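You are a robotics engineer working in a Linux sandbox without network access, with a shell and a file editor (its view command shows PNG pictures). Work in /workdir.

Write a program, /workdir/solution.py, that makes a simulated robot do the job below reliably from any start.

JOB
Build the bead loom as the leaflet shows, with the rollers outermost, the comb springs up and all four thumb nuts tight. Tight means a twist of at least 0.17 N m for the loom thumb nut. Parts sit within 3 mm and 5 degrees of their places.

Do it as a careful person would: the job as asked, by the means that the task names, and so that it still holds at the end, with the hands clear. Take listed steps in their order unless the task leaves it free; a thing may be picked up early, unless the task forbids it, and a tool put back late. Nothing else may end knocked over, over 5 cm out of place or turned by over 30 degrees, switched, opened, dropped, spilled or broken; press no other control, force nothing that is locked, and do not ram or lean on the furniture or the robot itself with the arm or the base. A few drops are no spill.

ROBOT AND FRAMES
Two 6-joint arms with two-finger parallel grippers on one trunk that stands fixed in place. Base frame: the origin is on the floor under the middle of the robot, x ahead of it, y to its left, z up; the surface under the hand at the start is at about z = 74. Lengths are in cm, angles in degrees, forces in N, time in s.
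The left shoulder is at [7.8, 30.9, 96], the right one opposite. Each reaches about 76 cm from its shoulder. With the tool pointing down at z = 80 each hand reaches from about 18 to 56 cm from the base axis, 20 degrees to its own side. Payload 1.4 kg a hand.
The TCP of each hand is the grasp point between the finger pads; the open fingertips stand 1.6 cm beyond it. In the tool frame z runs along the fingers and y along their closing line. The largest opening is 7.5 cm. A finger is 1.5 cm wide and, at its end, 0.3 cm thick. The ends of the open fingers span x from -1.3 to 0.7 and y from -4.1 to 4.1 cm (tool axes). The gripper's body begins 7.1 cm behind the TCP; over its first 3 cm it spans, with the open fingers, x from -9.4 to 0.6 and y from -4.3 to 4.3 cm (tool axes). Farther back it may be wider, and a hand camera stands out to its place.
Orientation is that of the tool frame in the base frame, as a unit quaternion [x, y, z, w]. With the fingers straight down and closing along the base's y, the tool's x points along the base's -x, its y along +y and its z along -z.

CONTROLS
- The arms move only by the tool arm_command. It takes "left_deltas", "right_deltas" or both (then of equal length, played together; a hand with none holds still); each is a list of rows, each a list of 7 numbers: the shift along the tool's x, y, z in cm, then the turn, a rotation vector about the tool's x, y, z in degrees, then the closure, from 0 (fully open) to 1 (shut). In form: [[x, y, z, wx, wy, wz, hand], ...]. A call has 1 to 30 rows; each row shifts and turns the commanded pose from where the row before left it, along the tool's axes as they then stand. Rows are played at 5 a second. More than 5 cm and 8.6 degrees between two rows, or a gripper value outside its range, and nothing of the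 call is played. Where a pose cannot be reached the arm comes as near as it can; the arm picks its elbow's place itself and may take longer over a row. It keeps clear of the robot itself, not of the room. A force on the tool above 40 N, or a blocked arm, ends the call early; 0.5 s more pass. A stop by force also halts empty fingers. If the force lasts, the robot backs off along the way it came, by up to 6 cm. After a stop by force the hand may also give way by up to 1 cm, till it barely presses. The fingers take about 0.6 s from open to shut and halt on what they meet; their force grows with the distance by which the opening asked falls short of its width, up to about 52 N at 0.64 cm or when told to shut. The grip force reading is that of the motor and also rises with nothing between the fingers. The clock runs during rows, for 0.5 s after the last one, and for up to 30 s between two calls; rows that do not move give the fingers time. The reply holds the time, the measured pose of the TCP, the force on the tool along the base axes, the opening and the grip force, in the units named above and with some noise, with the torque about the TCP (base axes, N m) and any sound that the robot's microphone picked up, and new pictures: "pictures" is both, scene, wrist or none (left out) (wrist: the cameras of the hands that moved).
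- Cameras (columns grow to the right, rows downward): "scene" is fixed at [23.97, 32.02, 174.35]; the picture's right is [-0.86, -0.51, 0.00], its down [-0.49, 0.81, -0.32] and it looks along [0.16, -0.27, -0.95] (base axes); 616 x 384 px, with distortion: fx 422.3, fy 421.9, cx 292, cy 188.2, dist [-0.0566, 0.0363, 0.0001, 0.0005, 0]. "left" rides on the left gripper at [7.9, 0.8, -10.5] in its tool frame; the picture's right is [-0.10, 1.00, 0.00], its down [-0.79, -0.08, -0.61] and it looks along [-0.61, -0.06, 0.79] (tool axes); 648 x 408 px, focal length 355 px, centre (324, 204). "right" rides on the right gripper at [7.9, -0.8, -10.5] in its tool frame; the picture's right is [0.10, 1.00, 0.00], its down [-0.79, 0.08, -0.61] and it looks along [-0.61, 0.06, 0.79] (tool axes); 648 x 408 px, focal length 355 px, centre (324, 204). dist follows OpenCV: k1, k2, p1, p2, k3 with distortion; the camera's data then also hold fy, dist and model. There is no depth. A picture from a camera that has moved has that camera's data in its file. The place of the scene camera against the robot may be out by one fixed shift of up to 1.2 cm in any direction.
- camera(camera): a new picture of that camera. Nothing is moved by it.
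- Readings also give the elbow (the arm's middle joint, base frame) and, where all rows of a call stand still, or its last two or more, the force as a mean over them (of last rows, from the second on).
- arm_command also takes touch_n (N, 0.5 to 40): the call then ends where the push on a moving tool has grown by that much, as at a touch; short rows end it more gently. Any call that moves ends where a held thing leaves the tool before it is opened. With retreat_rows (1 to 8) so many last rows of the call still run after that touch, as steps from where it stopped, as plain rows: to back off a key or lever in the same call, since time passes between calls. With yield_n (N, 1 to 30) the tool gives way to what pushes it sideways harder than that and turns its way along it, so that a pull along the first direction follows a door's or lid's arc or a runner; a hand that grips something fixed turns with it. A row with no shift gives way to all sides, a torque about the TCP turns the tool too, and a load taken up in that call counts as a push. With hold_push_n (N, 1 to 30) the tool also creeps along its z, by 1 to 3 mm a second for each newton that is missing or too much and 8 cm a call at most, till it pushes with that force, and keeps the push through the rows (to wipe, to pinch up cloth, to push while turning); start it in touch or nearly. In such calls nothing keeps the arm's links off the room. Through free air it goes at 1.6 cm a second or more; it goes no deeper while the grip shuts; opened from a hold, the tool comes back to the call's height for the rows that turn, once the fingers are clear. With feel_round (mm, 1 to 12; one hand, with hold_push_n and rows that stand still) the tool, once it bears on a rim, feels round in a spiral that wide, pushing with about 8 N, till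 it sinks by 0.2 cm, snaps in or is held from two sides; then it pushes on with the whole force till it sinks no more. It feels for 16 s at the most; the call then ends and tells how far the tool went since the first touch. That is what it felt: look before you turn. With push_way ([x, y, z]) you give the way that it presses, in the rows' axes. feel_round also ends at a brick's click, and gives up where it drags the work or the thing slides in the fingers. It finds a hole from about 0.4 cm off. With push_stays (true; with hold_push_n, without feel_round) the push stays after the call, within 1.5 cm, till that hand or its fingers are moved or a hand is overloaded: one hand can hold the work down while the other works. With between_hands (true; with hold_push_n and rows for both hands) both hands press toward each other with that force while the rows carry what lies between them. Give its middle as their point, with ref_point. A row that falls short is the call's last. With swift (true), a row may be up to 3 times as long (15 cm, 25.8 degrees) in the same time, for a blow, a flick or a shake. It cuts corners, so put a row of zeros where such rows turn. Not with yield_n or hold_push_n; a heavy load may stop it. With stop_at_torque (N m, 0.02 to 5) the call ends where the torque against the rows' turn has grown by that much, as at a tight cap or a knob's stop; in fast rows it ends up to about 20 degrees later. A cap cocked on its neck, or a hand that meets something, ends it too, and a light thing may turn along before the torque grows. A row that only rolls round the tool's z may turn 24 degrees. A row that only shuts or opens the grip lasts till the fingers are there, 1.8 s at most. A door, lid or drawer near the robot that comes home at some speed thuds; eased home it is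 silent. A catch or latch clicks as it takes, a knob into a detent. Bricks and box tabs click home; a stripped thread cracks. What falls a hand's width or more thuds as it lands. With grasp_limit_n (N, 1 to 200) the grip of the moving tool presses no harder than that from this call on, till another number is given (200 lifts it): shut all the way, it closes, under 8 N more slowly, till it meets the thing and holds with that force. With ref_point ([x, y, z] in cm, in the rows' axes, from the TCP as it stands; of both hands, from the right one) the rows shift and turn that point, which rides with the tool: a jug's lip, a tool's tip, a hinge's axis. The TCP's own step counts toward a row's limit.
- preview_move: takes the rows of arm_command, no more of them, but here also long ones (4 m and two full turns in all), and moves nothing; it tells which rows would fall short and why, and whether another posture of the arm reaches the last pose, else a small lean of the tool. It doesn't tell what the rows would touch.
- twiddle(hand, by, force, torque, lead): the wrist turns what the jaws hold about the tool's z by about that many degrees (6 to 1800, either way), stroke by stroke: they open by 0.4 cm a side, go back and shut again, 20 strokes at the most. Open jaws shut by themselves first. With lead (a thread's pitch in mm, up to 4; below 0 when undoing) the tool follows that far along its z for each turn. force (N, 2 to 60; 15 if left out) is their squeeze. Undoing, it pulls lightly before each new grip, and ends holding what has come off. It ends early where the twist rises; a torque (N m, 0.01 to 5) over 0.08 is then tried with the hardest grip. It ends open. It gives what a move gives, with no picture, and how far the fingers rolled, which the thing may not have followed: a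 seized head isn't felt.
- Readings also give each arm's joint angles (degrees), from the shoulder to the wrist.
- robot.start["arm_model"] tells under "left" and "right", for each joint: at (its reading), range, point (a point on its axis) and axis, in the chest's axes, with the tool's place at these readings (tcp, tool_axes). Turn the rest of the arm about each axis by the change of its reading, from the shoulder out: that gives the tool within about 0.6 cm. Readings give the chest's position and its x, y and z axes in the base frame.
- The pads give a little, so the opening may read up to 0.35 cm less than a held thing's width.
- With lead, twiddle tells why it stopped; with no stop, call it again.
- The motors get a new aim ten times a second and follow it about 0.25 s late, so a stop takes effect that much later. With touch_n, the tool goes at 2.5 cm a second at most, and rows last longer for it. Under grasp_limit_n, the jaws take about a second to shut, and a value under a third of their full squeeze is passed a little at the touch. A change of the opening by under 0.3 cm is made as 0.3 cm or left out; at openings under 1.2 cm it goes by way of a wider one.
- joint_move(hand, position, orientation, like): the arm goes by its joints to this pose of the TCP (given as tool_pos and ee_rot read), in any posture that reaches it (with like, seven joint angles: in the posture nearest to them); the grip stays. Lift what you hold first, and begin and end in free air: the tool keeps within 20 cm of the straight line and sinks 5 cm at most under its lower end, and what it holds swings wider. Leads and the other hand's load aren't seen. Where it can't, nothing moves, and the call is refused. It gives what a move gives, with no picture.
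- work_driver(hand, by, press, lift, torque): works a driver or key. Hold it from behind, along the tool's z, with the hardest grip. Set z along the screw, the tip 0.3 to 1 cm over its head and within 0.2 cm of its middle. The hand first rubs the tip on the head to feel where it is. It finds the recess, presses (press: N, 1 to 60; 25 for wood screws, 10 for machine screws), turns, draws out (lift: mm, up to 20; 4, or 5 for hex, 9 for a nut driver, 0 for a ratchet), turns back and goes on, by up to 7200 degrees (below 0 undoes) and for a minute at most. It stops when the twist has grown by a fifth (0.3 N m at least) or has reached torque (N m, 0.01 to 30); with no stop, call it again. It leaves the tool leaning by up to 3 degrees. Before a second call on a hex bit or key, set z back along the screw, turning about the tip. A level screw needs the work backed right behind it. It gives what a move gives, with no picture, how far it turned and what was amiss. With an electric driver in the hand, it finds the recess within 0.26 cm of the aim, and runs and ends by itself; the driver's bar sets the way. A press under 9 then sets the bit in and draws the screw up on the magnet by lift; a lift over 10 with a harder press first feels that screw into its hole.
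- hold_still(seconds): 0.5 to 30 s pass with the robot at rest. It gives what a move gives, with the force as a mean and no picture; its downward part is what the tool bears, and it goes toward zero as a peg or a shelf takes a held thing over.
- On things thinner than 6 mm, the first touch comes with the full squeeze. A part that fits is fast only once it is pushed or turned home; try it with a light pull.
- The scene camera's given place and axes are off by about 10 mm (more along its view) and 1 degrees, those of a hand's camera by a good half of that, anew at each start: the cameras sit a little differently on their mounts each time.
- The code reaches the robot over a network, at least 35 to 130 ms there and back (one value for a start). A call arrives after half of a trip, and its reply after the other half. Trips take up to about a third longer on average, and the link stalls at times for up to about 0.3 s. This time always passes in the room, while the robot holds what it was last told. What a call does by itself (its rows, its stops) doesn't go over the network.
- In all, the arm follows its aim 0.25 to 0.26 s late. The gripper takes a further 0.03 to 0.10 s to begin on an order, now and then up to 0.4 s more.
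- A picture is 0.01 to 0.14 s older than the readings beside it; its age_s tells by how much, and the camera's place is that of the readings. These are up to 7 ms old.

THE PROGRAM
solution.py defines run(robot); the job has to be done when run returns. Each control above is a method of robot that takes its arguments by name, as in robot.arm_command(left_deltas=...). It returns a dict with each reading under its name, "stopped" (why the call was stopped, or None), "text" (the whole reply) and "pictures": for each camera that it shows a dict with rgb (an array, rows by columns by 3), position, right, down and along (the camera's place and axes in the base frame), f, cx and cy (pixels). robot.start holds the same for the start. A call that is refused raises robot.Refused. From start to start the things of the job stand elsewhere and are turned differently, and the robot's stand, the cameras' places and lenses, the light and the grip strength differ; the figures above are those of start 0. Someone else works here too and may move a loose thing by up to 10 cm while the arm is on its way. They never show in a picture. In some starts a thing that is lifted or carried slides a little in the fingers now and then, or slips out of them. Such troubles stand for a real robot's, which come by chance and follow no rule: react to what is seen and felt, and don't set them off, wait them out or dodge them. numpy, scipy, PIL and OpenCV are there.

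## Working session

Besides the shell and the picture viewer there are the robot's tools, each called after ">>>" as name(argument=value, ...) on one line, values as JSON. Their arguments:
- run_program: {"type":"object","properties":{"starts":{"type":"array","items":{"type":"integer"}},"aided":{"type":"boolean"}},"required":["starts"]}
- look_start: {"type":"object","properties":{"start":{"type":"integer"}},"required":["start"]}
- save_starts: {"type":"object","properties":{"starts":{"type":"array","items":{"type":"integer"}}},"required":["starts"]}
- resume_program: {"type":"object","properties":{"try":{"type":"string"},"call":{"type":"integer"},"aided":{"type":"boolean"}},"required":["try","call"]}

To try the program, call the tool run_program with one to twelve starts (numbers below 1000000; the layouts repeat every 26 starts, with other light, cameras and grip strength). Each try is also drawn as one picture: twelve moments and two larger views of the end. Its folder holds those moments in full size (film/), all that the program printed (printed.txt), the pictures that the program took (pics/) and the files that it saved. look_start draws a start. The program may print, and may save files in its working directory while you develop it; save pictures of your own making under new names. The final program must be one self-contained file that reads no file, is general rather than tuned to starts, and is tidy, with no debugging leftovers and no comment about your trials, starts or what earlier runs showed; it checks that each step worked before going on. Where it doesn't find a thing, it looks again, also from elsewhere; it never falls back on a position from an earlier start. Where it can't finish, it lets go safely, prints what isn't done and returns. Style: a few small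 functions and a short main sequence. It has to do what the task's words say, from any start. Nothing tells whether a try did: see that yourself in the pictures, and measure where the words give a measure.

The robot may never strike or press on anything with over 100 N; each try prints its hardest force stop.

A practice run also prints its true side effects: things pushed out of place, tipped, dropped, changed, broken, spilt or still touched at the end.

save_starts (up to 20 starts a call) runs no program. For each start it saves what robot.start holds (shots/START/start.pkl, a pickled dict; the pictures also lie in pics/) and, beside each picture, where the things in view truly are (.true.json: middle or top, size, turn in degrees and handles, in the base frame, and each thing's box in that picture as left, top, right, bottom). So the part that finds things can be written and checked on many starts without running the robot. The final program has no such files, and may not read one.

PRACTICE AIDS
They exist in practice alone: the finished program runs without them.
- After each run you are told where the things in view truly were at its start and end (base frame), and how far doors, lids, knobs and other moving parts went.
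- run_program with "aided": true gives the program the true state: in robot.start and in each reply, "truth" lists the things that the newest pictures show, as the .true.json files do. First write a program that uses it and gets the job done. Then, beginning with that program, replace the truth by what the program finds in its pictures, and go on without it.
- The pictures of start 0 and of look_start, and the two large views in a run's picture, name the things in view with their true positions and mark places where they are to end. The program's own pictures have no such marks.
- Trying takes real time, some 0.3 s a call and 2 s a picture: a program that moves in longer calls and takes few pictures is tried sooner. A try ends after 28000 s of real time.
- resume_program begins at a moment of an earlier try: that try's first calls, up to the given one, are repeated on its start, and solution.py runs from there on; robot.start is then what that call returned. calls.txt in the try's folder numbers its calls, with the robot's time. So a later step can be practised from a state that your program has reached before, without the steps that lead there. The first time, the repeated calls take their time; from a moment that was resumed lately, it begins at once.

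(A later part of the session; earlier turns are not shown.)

```bash
cd /workdir && ls && wc -l src/*.py dev/*.py
```

```text
dev
pics
runs
shots
solution.py
src
start0
view
   154 src/a_geometry.py
    93 src/b_parts.py
   197 src/c_vision.py
    83 src/d_hand.py
   295 src/e_arm.py
   144 src/f_plan.py
   239 src/g_bench.py
    46 src/h_skills.py
    38 dev/arm1.py
    14 dev/build.py
    46 dev/cal1.py
    10 dev/cal2.py
    11 dev/cal3.py
    31 dev/cal4.py
    49 dev/cal5.py
    10 dev/cmp1.py
    15 dev/fing1.py
    30 dev/fing2.py
    25 dev/geo1.py
    16 dev/geo2.py
    15 dev/grid.py
    58 dev/hooks.py
    26 dev/kin.py
    19 dev/lay.py
    29 dev/lib.py
    30 dev/lib0.py
     7 dev/m1.py
    34 dev/m2.py
    16 dev/m3.py
    15 dev/m4.py
    21 dev/m5.py
    22 dev/mock.py
     9 dev/mont.py
    18 dev/plot.py
    16 dev/simset.py
    12 dev/stiff.py
    20 dev/surv.py
     4 dev/sv.py
    13 dev/tab.py
    39 dev/vis0.py
  1969 total
```

```bash
cd /workdir && cat src/a_geometry.py src/b_parts.py
```

```text
"""Builds the bead loom with two arms, guided by the cameras on the hands.

Lengths are in cm and angles in degrees. A pose is a 4 x 4 matrix, and most
functions also take stacks of poses.
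"""
import itertools
from dataclasses import dataclass, field

import cv2
import numpy as np
from numpy.linalg import inv, norm
from scipy.optimize import least_squares
from scipy.spatial import ConvexHull
from scipy.spatial.transform import Rotation

# ---------------------------------------------------------------- poses

X, Y, Z = 0, 1, 2
RANDOM = np.random.default_rng(0)


def twist(step):
    """The pose for a shift and a rotation vector, six numbers in all."""
    step = np.asarray(step, float)
    pose = np.zeros(step.shape[:-1] + (4, 4))
    turns = Rotation.from_rotvec(step[..., 3:].reshape(-1, 3), degrees=True)
    pose[..., :3, :3] = turns.as_matrix().reshape(step.shape[:-1] + (3, 3))
    pose[..., :3, 3] = step[..., :3]
    pose[..., 3, 3] = 1
    return pose


def untwist(pose):
    turns = Rotation.from_matrix(pose[..., :3, :3].reshape(-1, 3, 3)).as_rotvec(degrees=True)
    return np.concatenate([pose[..., :3, 3], turns.reshape(pose.shape[:-2] + (3,))], -1)


def shift(x=0.0, y=0.0, z=0.0):
    x, y, z = np.broadcast_arrays(x, y, z)
    pose = np.tile(np.eye(4), x.shape + (1, 1))
    pose[..., :3, 3] = np.stack([x, y, z], -1)
    return pose


def turn(axis, degrees):
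    angle = np.radians(degrees)
    pose = np.tile(np.eye(4), np.shape(angle) + (1, 1))
    i, j = (axis + 1) % 3, (axis + 2) % 3
    pose[..., i, i] = pose[..., j, j] = np.cos(angle)
    pose[..., j, i], pose[..., i, j] = np.sin(angle), -np.sin(angle)
    return pose


def rotate(pose, vectors):
    return vectors @ np.swapaxes(pose[..., :3, :3], -1, -2)


def carry(pose, points):
    return rotate(pose, points) + pose[..., None, :3, 3]


def spot(pose):
    return pose[..., :3, 3]


def about(frame, motion):
    """A motion given in the axes of a frame, as a motion of the world."""
    return frame @ motion @ inv(frame)


def angle_between(a, b):
    return np.degrees(np.arccos(np.clip((a * b).sum(-1), -1, 1)))


def unit(vectors):
    return vectors / (norm(vectors, axis=-1, keepdims=True) + 1e-12)


# ---------------------------------------------------------------- shapes

def box(x, y, z):
    """Corners of a box; each extent is a pair of limits or a half width."""
    return np.array(list(itertools.product(*[e if np.ndim(e) else (-e, e) for e in (x, y, z)])), float)


def circle(radius, z, count=32):
    angle = np.arange(count) * 2 * np.pi / count
    return np.c_[radius * np.cos(angle), radius * np.sin(angle), np.full(count, z)]


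def rod(radius, low, high, count=32):
    return np.vstack([circle(radius, low, count), circle(radius, high, count)])


def slab(outline, half):
    """An outline in x and z, drawn out to both sides along y."""
    return np.array([(x, y, z) for x, z in outline for y in (-half, half)], float)


def edge_samples(start, end, normal_a, normal_b, step):
    """Rows of point, direction and the normals of the two faces along an edge."""
    count = max(1, round(norm(end - start) / step))
    points = start + (np.arange(count)[:, None] + 0.5) / count * (end - start)
    return np.c_[points, np.tile(np.r_[unit(end - start), normal_a, normal_b], (count, 1))]


class Shape:
    """A rigid body of convex pieces. Trim has another colour; rims are outlines of holes that face up."""

    def __init__(self, pieces, trim=(), rims=(), step=0.25):
        self.pieces, self.rims = [*pieces, *trim], rims
        hulls = [ConvexHull(piece) for piece in self.pieces]
        planes = [np.unique(hull.equations.round(5) + 0.0, axis=0) for hull in hulls]
        self.planes = np.vstack(planes)
        self.firsts = np.cumsum([0] + [len(p) for p in planes[:-1]])
        self.corners = np.vstack(self.pieces)
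        self.centre = (self.corners.min(0) + self.corners.max(0)) / 2
        self.radius = norm(self.corners - self.centre, axis=1).max()
        edges = [self._open_edges(i, hull, step) for i, hull in enumerate(hulls)]
        self.coloured = np.repeat(np.arange(len(edges)) < len(pieces), [len(e) for e in edges])
        up = np.array([0.0, 0.0, 1.0])
        edges += [edge_samples(a, b, up, up, step) for rim in rims for a, b in zip(rim, np.roll(rim, -1, 0))]
        self.edges = np.vstack(edges)
        self.on_rim = np.arange(len(self.edges)) >= len(self.coloured)
        self.coloured = np.r_[self.coloured, np.zeros(self.on_rim.sum(), bool)]
        low, high = np.vstack(pieces).min(0), np.vstack(pieces).max(0)
        cloud = RANDOM.uniform(low, high, (600, 3))
        self.core = cloud[self.distances(cloud)[:, :len(pieces)].min(1) < -0.05][:120]

    def _open_edges(self, index, hull, step):
        rows = []
        for a, neighbours in enumerate(hull.neighbors):
            for b in neighbours[neighbours > a]:
                if hull.equations[a, :3] @ hull.equations[b, :3] < 0.9999:
                    ends = hull.points[np.intersect1d(hull.simplices[a], hull.simplices[b])]
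                    rows.append(edge_samples(*ends, hull.equations[a, :3], hull.equations[b, :3], step))
        rows = np.vstack(rows)
        others = np.delete(self.distances(rows[:, :3]), index, 1)
        return rows[(others > 0.005).all(1)]

    def distances(self, points):
        """Signed distance, never overstated, from each point to each piece."""
        return np.maximum.reduceat(points @ self.planes[:, :3].T + self.planes[:, 3], self.firsts, -1)

    def hides(self, points, eye, margin):
        """Which points lie behind the body, grown by the margin, as seen from the eye."""
        here = points @ self.planes[:, :3].T + self.planes[:, 3] - margin
        slope = self.planes[:, :3] @ eye + self.planes[:, 3] - margin - here
        cross = -here / np.where(abs(slope) < 1e-9, 1e-9, slope)
        enters = np.maximum.reduceat(np.where(slope <= -1e-9, cross, 0), self.firsts, 1)
        leaves = np.minimum.reduceat(np.where(slope > -1e-9, cross, 1), self.firsts, 1)
        return (np.maximum(enters, 0) < np.minimum(leaves, 1)).any(1)


# ---------------------------------------------------------------- the kit

TABLE = 74.0
BASE_TOP = 2.2
CHEEK_TOP = 4.95
MORTISES = [(x, y) for x in (4.5, -4.5) for y in (-12.5, 12.5)]

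BASE = Shape([box(6.4, 17, (0, BASE_TOP))], step=0.5, rims=[
    np.array([(x + a * 0.705, y + b * 2.01, BASE_TOP) for a, b in ((1, 1), (-1, 1), (-1, -1), (1, -1))])
    for x, y in MORTISES])
CHEEK = Shape([
    box(2.0, 0.7, (-1.45, 0)), box(3.4, 0.7, (0, 2.35)), box((-3.4, 1.35), 0.7, (2.35, 3.95)),
    slab([(-3.4, 3.95), (-2.65, 3.95), (-2.65, 4.8), (-2.8, CHEEK_TOP), (-3.4, CHEEK_TOP)], 0.7),
    slab([(-1.35, 3.95), (1.35, 3.95), (1.35, 4.8), (1.2, CHEEK_TOP), (-1.2, CHEEK_TOP), (-1.35, 4.8)], 0.7),
    slab([(3.4, 2.35), (2.65, 2.35), (2.65, 4.8), (2.8, CHEEK_TOP), (3.4, CHEEK_TOP)], 0.7),
], trim=[np.vstack([rod(0.3, CHEEK_TOP, 6.3, 16), circle(0.15, 6.5, 16)])])
ROLLER = Shape([rod(1.2, -3.65, 3.65), rod(0.6, -5.3, 5.3)])
COMB = Shape([box(5.2, 0.6, (0, 1.0)), box(3.6, 0.6, (-0.6, 0))], trim=[carry(shift(z=1.3) @ turn(Y, 90), rod(0.4, -3, 3, 16))])
CAP = Shape([box(3.4, 1.15, (0, 0.8)), box(1.1, (0.8, 1.15), (-0.6, 0)), box(1.1, (-1.15, -0.8), (-0.6, 0))],
            rims=[circle(0.36, 0.8, 12)])
NUT = Shape([rod(1.2, -0.7, 0.7)], rims=[circle(0.32, 0.7, 12)])
RACK = Shape([box(4.2, 11.0, (0, 1.85))], step=0.5)
TRAY = Shape([box(5.2, 10.3, (0, 0.4)), box((3.8, 5.2), 10.3, (0.4, 1.9)), box((-5.2, -3.8), 10.3, (0.4, 1.9))], step=0.5)
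RACK_SLOTS = shift(0, np.array([-8.25, -2.75, 2.75, 8.25]), 2.0)
FULL_RACK = Shape(RACK.pieces + [carry(slot, box(3.4, 0.7, (-0.15, CHEEK_TOP - 1))) for slot in RACK_SLOTS], step=0.5)
ROOM = Shape([slab([(21.3, 0), (40, 0), (40, 28), (30, 28)], 21.5)] + [
    carry(turn(Z, side * 45), box((43.6, 60), 60, (0, 80))) for side in (-1, 1)], step=20)


@dataclass
class Grip:
    """Where the pads take a part (y of the frame is their closing line), and how far the tips may reach past."""
    frame: np.ndarray
    width: float
    reaches: tuple
    cost: float = 0.0


@dataclass(eq=False)
class Kind:
    """A sort of part. `alike` are the turns that leave it as it is, `rests` the ways it lies on a top."""
    name: str
    shape: Shape
    colour: str
    alike: np.ndarray
    rests: list
    grips: list
    seats: list
    entries: tuple      # the heights above its seat at which it has to find its way into the loom

    def __post_init__(self):
        self.rests = [shift(z=-carry(rest, self.shape.corners)[:, Z].min()) @ rest for rest in self.rests]
        options = [(grip.frame @ turn(Y, angle) @ shift(z=reach - 1.6), grip.width, grip.cost + 0.25 * rank)
                   for grip in self.grips for rank, reach in enumerate(grip.reaches) for angle in np.arange(0, 360, 7.5)]
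        self.holds, self.widths, self.costs = map(np.array, zip(*options))


def on_cheek(x, y):
    """The pose on the base of the cheek in that mortise, its deep slot outermost."""
    return shift(x, y, BASE_TOP) @ turn(Z, np.sign(y) * 90)


LEVEL, HALF_TURN, ACROSS = np.eye(4), turn(Z, [0, 180]), turn(Z, 90)
ON_SIDE, ON_BACK = turn(X, 90), turn(X, 180)
ALL_ROUND = np.concatenate([turn(Z, np.arange(0, 360, 10)) @ flip for flip in (LEVEL, ON_BACK)])
CHEEKS = Kind("cheek", CHEEK, "wood", LEVEL[None], [LEVEL, ON_SIDE, turn(X, -90)],
              [Grip(shift(z=3.6) @ way, 1.4, (1.2,)) for way in HALF_TURN]
              + [Grip(shift(z=3.4) @ ACROSS @ way, 6.8, (0.9, 0.4), 0.5) for way in HALF_TURN],
              [on_cheek(x, y) for x, y in MORTISES], (1.45,))
ROLLERS = Kind("roller", ROLLER, "blue", ALL_ROUND, [turn(Y, 90)], [Grip(LEVEL, 2.4, (0.7, 0.45))],
               [shift(0, y, BASE_TOP + 2.95) @ turn(Y, 90) for y in (-14.5, 14.5)], (2.95,))
COMBS = Kind("comb bar", COMB, "red", HALF_TURN, [LEVEL, ON_SIDE], [Grip(shift(z=0.4), 1.2, (0.55, 0.3))],
             [shift(0, y, BASE_TOP + 3.95) for y in (-10.5, 10.5)], (1.6, 1.0))
CAPS = Kind("cap", CAP, "black", HALF_TURN, [LEVEL, ON_BACK, ON_SIDE],
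            [Grip(shift(z=0.3), 2.3, (0.55, 0.3)), Grip(shift(z=0.45) @ ACROSS, 6.8, (0.3, 0.0, -0.2), 1.5)],
            [on_cheek(x, y) @ shift(z=CHEEK_TOP) for x, y in MORTISES], (1.55,))
NUTS = Kind("thumb nut", NUT, "yellow", ALL_ROUND, [LEVEL, ON_SIDE], [Grip(LEVEL, 2.4, (0.4, 0.2, 0.0))],
            [shift(x, y, BASE_TOP + CHEEK_TOP + 1.5) for x, y in MORTISES], (0.75,))
KINDS = [CHEEKS, ROLLERS, COMBS, CAPS, NUTS]


@dataclass(eq=False)
class Part:
    kind: Kind
    pose: np.ndarray
    seat: int = None
    held: np.ndarray = None     # its pose in the tool's frame while a hand has it

    @property
    def body(self):
        return self.kind.shape, self.pose
```

```bash
cd /workdir && cat src/c_vision.py src/d_hand.py
```

```text
# ---------------------------------------------------------------- vision

def colour_masks(rgb, mat):
    """Where each colour shows, judged against the colour of the green mat, and that colour."""
    light = np.log(cv2.GaussianBlur(rgb, (0, 0), 0.9) + 4)
    red, blue = light[..., 0] - light[..., 1], light[..., 2] - light[..., 1]
    green = (red < -0.07) & (blue < -0.08) & (rgb[..., 1] > 40)
    if green.mean() > 0.02:
        mat = np.median(light[green], 0)
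    red, blue = red - mat[0] + mat[1], blue - mat[2] + mat[1]
    level = (light - mat).max(2)
    warmth = blue + 1.35 * red
    return mat, {
        "blue": blue - red > 0.55,
        "red": red + 0.5 * blue > 0.75,
        "yellow": blue < -0.56,
        "wood": (red > 0.44) & (warmth < 0.55) & (blue > -0.56),
        "brown": (red > 0.37) & (red < 0.75) & (warmth > 0.55) & (level < 0.3),
        "grey": (abs(red - 0.19) < 0.11) & (abs(blue - 0.2) < 0.13) & (level < 0.4),
        "black": (abs(red - 0.19) < 0.11) & (abs(blue - 0.2) < 0.13) & (level < -0.2),
    }


def sample(image, pixels):
    flat = pixels.reshape(len(pixels), -1, 2).astype(np.float32)
    values = cv2.remap(image, flat[..., 0], flat[..., 1], cv2.INTER_LINEAR, borderMode=cv2.BORDER_REPLICATE)
    return values.reshape(pixels.shape[:-1] + image.shape[2:])


@dataclass
class Match:
    """A body fitted to a picture: how much of it shows, and how well its edges and colour agree."""
    pose: np.ndarray
    seen: int = 0
    edges: float = 0.0
    colour: float = 0.0
    information: np.ndarray = None

    @property
    def score(self):
        return self.edges * self.colour * self.seen / (self.seen + 8)

    @property
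    def good(self):
        return self.seen >= 12 and self.edges > 0.55 and self.colour > 0.6


class View:
    """A picture from a hand's camera, whose pose is `eye`; `hand` lists the bodies of that hand."""

    def __init__(self, picture, eye, hand, mat):
        rgb = picture["rgb"].astype(np.float32)
        self.eye, self.hand = eye, hand
        self.focal, self.middle = picture["f"], np.array([picture["cx"], picture["cy"]]) - 0.5
        self.size = np.array(rgb.shape[1::-1])
        self.image = np.sqrt(cv2.GaussianBlur(rgb, (0, 0), 0.7) + 4) * 20
        self.mat, self.masks = colour_masks(rgb, mat)
        self.masks["black"] &= ~self.cover(hand, 3)
        self.masks["any wood"] = self.masks["wood"] | self.masks["brown"]
        self._blurred = {}

    def project(self, points):
        local = (points - spot(self.eye)) @ self.eye[:3, :3]
        return local[..., :2] / np.maximum(local[..., 2:], 0.3) * self.focal + self.middle

    def on_plane(self, pixels, height):
        rays = rotate(self.eye, np.c_[(pixels - self.middle) / self.focal, np.ones(len(pixels))])
        return spot(self.eye) + rays * (height - self.eye[Z, 3]) / np.minimum(rays[:, 2:], -1e-3)

    def cover(self, bodies, margin=0):
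        """The pixels that the bodies take up."""
        mask = np.zeros(self.size[::-1], np.uint8)
        for shape, pose in bodies:
            for piece in shape.pieces:
                outline = cv2.convexHull((self.project(carry(pose, piece)) * 8).astype(np.int32))
                cv2.fillConvexPoly(mask, outline, 1, shift=3)
        return cv2.dilate(mask, np.ones((2 * margin + 1,) * 2)) > 0

    def shows(self, points, bodies):
        """Which points lie in the picture and behind none of the bodies."""
        pixels = self.project(points)
        shown = ((pixels > 3) & (pixels < self.size - 4)).all(1) & ((points - spot(self.eye)) @ self.eye[:3, Z] > 3)
        for shape, pose in [*self.hand, *bodies]:
            back = inv(pose)
            shown[shown] = ~shape.hides(carry(back, points[shown]), spot(back @ self.eye), 0.12)
        return shown

    def visible_edges(self, shape, pose, bodies):
        """Indices of the edge samples that show, and which of them lie on the outline."""
        eye = spot(inv(pose) @ self.eye)
        points, normals = shape.edges[:, :3], shape.edges[:, 6:].reshape(-1, 2, 3)
        facing = (normals * unit(eye - points)[:, None]).sum(2)
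        outline = facing[:, 0] * facing[:, 1] < 0
        crease = ((normals[:, 0] * normals[:, 1]).sum(1) < 0.5) | shape.on_rim
        index = np.flatnonzero(outline | (crease & (facing.min(1) > 0.12)))
        index = index[~shape.hides(points[index], eye, -0.02)]
        index = index[self.shows(carry(pose, points[index]), bodies)]
        return index, outline[index]

    def edge_pixels(self, edges, pose):
        """Pixels of edge samples and the normals there, pointing out of the body."""
        pixels = self.project(carry(pose, edges[:, :3]))
        along = unit(self.project(carry(pose, edges[:, :3] + 0.01 * edges[:, 3:6])) - pixels)
        outward = self.project(carry(pose, edges[:, :3] + 0.01 * (edges[:, 6:9] + edges[:, 9:]))) - pixels
        normals = along[:, ::-1] * [1, -1]
        return pixels, normals * np.where((normals * outward).sum(1, keepdims=True) < 0, -1, 1)

    def nearest_edges(self, pixels, normals, reach):
        """Offset along each normal to the most marked edge near by, and its contrast."""
        offsets = np.arange(-reach - 1, reach + 1.1, 0.5)
        line = pixels[:, None] + offsets[:, None] * normals[:, None]
        profile = sum(sample(self.image, line + k * normals[:, None, ::-1] * [1, -1]) for k in (-1.2, 0, 1.2)) / 3
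        slope, offsets = norm(profile[:, 2:] - profile[:, :-2], axis=2), offsets[1:-1]
        peaks = np.where((slope[:, 1:-1] >= slope[:, :-2]) & (slope[:, 1:-1] > slope[:, 2:]), slope[:, 1:-1], 0)
        best = (peaks ** 0.5 * np.exp(-0.5 * (offsets[1:-1] / reach) ** 2)).argmax(1) + 1
        before, peak, after = (slope[np.arange(len(best)), best + k] for k in (-1, 0, 1))
        fine = np.clip(0.25 * (before - after) / np.minimum(before - 2 * peak + after, -1e-6), -0.5, 0.5)
        return offsets[best] + fine, np.where(peaks.max(1) > 0, peak, 0)

    def blurred(self, colour, blur):
        if (colour, blur) not in self._blurred:
            self._blurred[colour, blur] = cv2.GaussianBlur(self.masks[colour].astype(np.float32), (0, 0), blur)
        return self._blurred[colour, blur]

    def colour_share(self, shape, colour, pose, bodies):
        points = carry(pose, shape.core)
        points = points[self.shows(points, bodies)]
        return sample(self.blurred(colour, 0.5), self.project(points)).mean() if len(points) else 0.0

    def search(self, shape, colour, guess, frame, spread, bodies):
        """The steps from the guess, in the frame's axes, that lay the outline best on the coloured patch."""
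        step, width = np.zeros(6), np.array(spread, float)
        scale = self.focal / norm(spot(guess) - spot(self.eye))
        for count in (2500, 800, 400):
            pose = about(frame, twist(step)) @ guess
            index, outline = self.visible_edges(shape, pose, bodies)
            edges = shape.edges[index[outline & shape.coloured[index]]]
            if len(edges) < 8:
                break
            edges = edges[::1 + len(edges) // 120]
            normals = self.edge_pixels(edges, pose)[1]
            blur = np.clip(np.round(0.3 * scale * max(width[:3].max(), 0.01 * shape.radius * width[3:].max())), 1, 12)
            steps = step + RANDOM.normal(size=(count, 6)) * width
            pixels = self.project(carry(about(frame, twist(steps)) @ guess, edges[:, :3]))
            mask = self.blurred(colour, blur)
            score = (sample(mask, pixels - blur * normals) - sample(mask, pixels + blur * normals)).mean(1)
            score -= 0.004 * ((steps / (np.array(spread) + 1e-6)) ** 2).sum(1)
            step, width = steps[score.argmax()], width * 0.35
        return step

    def refine(self, shape, colour, guess, frame, spread, bodies, step, reaches=(4, 3, 2, 2)):
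        """Fits the body's edges to those of the picture, starting a step away from the guess."""
        prior = np.diag(1 / (np.array(spread) + 1e-4) ** 2)
        nudges = np.vstack([np.zeros(6), np.eye(6) * 1e-3])
        for reach in reaches:
            pose = about(frame, twist(step)) @ guess
            index, outline = self.visible_edges(shape, pose, bodies)
            if len(index) < 8:
                return Match(guess)
            edges = shape.edges[index]
            pixels, normals = self.edge_pixels(edges, pose)
            offsets, contrast = self.nearest_edges(pixels, normals, reach)
            moved = self.project(carry(about(frame, twist(step + nudges)) @ guess, edges[:, :3]))
            slopes = ((moved[1:] - moved[0]) * normals).sum(2).T / 1e-3
            trust = np.clip((contrast - 4) / 12, 0, 1) * np.where(outline | shape.on_rim[index], 1, 0.4)
            change = np.zeros(6)
            for _ in range(6):
                misses = offsets - slopes @ change
                weights = trust / (1 + (misses / (reach / 4)) ** 2)
                information = slopes.T @ (weights[:, None] * slopes)
                change = np.linalg.solve(information + prior, slopes.T @ (weights * offsets) - prior @ step)
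            step = step + change
        pose = about(frame, twist(step)) @ guess
        sure = outline | shape.on_rim[index]
        agree = ((abs(misses) < 1) & (contrast > 6))[sure].sum() / max(sure.sum(), 1)
        share = self.colour_share(shape, colour, pose, bodies) if colour else 1.0
        return Match(pose, sure.sum(), agree, share, information)

    def locate(self, shape, colour, guess, spread, bodies=(), axes=None):
        """Finds a body near a guess. The spread is the doubt in shift and turn, along the axes of a pose or the world's."""
        frame = np.eye(4) if axes is None else axes.copy()
        frame[:3, 3] = carry(guess, shape.centre)[0]
        bodies = [(other, pose) for other, pose in bodies if self.may_hide(other, pose, frame, shape.radius)]
        best = self.refine(shape, colour, guess, frame, spread, bodies, np.zeros(6))
        for _ in range(3):
            if best.edges > 0.9 and best.colour > 0.8:
                break
            step = self.search(shape, colour, guess, frame, spread, bodies)
            match = self.refine(shape, colour, guess, frame, spread, bodies, step)
            best = match if match.score > best.score + 0.01 else best
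        return best

    def may_hide(self, shape, pose, target, radius):
        ray, away = spot(target) - spot(self.eye), carry(pose, shape.centre)[0] - spot(self.eye)
        return norm(away - ray * np.clip(away @ ray / (ray @ ray), 0, 1)) < shape.radius + radius + 2


# ---------------------------------------------------------------- the hand

OPEN = 7.5


def finger(side):
    """A finger whose pad lies at y = 0 and whose back is towards that side."""
    tip = [(0.65, 0, 1.6), (0.65, 0.3, 1.6), (-0.81, 0, 1.6), (-0.81, 0.3, 1.6)]
    knee = [(0.62, 0.05, -1.0), (0.62, 0.72, -1.0), (-2.93, 0.1, -1.0), (-2.93, 0.6, -1.0)]
    root = [(0.6, 0.15, -4.6), (0.6, 2.21, -4.6), (-5.87, 0.23, -4.6), (-5.87, 2.0, -4.6)]
    pieces = [np.array(tip + knee), np.array(knee + root), box((-9, 0.7), (0.1, 2.45), (-7.1, -4.6))]
    return Shape([piece * [1, side, 1] for piece in pieces], step=0.45)


FINGERS = {side: finger(side) for side in (-1, 1)}
PALM = Shape([box((-9.4, 0.8), 4.8, (-10.1, -6.4))], step=1.5)
WRIST_POINTS = np.vstack([box((6.6, 10.2), 2.4, (-13, -9)), box(8.4, 0.1, (-11, -10))[4:],
                          rod(4.5, -26, -11, 8) - [4.4, 0, 0]])


def hand_bodies(tool, gap):
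    return [(PALM, tool)] + [(shape, tool @ shift(y=side * gap / 2)) for side, shape in FINGERS.items()]


def hand_points(gap):
    """Points all over the hand and its camera, in the tool's frame."""
    clouds = [carry(pose, np.vstack([shape.corners, shape.edges[shape.edges[:, Z] > -1.5, :3], shape.edges[::4, :3]]))
              for shape, pose in hand_bodies(np.eye(4), gap)]
    return np.vstack(clouds + [WRIST_POINTS])


def finger_outline(gap, camera_y):
    """The fingers' edges that stand out against the table in the hand's own camera."""
    lines = []
    for side in (-1, 1):
        edges = [((0.63, 0.31, 1.45), (0.63, 0.72, -0.85)), ((0.63, 0.72, -1.0), (0.64, 2.21, -4.6)),
                 ((0.63, 0.05, 1.6), (0.63, 0.26, 1.6))]
        if gap / 2 - side * camera_y > 0.6:
            edges += [((-0.83, 0.01, 1.59), (-5.67, 0.23, -4.46)), ((0.63, 0.01, 1.6), (-0.83, 0.01, 1.59))]
        for ends in edges:
            start, end = (np.array(ends) + [0, gap / 2, 0]) * [1, side, 1]
            lines.append(edge_samples(start, end, np.zeros(3), np.zeros(3), 0.25))
    return np.vstack(lines)


def fit_camera_mount(views, gaps, mount):
    """The camera's pose in the tool's frame, from pictures of the fingers at several gaps."""
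    outlines = [finger_outline(gap, mount[Y, 3]) for gap in gaps]

    def pixels(steps, view, outline):
        return view.project(carry(view.eye @ inv(twist(steps) @ mount), outline[:, :3]))

    def nearness(view):
        contrast = norm(np.dstack(np.gradient(cv2.GaussianBlur(view.image, (0, 0), 1), axis=(0, 1))), axis=2)
        grey = cv2.dilate(view.masks["grey"].astype(np.uint8), np.ones((7, 7)))
        return cv2.distanceTransform(((contrast < 4) | (grey == 0)).astype(np.uint8), cv2.DIST_L2, 3)

    spread = np.array([0.6, 0.6, 0.6, 0.7, 0.7, 0.7])
    maps, best = [nearness(view) for view in views], None
    for _ in range(4):
        step = np.zeros(6)
        for width, limit in ((1, 20), (0.4, 8), (0.15, 4)):
            steps = step + RANDOM.normal(size=(2500, 6)) * spread * width
            cost = sum(np.minimum(sample(near, pixels(steps, view, outline)), limit).mean(1)
                       for near, view, outline in zip(maps, views, outlines))
            step = steps[cost.argmin()]
        for reach in (6, 4, 3, 2, 2):
            found = []
            for view, outline in zip(views, outlines):
                places, normals = view.edge_pixels(outline, view.eye @ inv(twist(step) @ mount))
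                offsets, contrast = view.nearest_edges(places, normals, reach)
                found.append((view, outline[contrast > 8], (places + offsets[:, None] * normals)[contrast > 8], normals[contrast > 8]))
            fit = least_squares(lambda s: np.concatenate([((pixels(s, v, o) - p) * n).sum(1) for v, o, p, n in found] + [0.2 * s / spread]),
                                step, loss="cauchy", f_scale=reach / 5)
            step = fit.x
        share = (abs(fit.fun[:-6]) < 0.7).sum() / sum(map(len, outlines))
        if best is None or share > best[0]:
            best = share, twist(step) @ mount
        if share > 0.8:
            break
    return best
```

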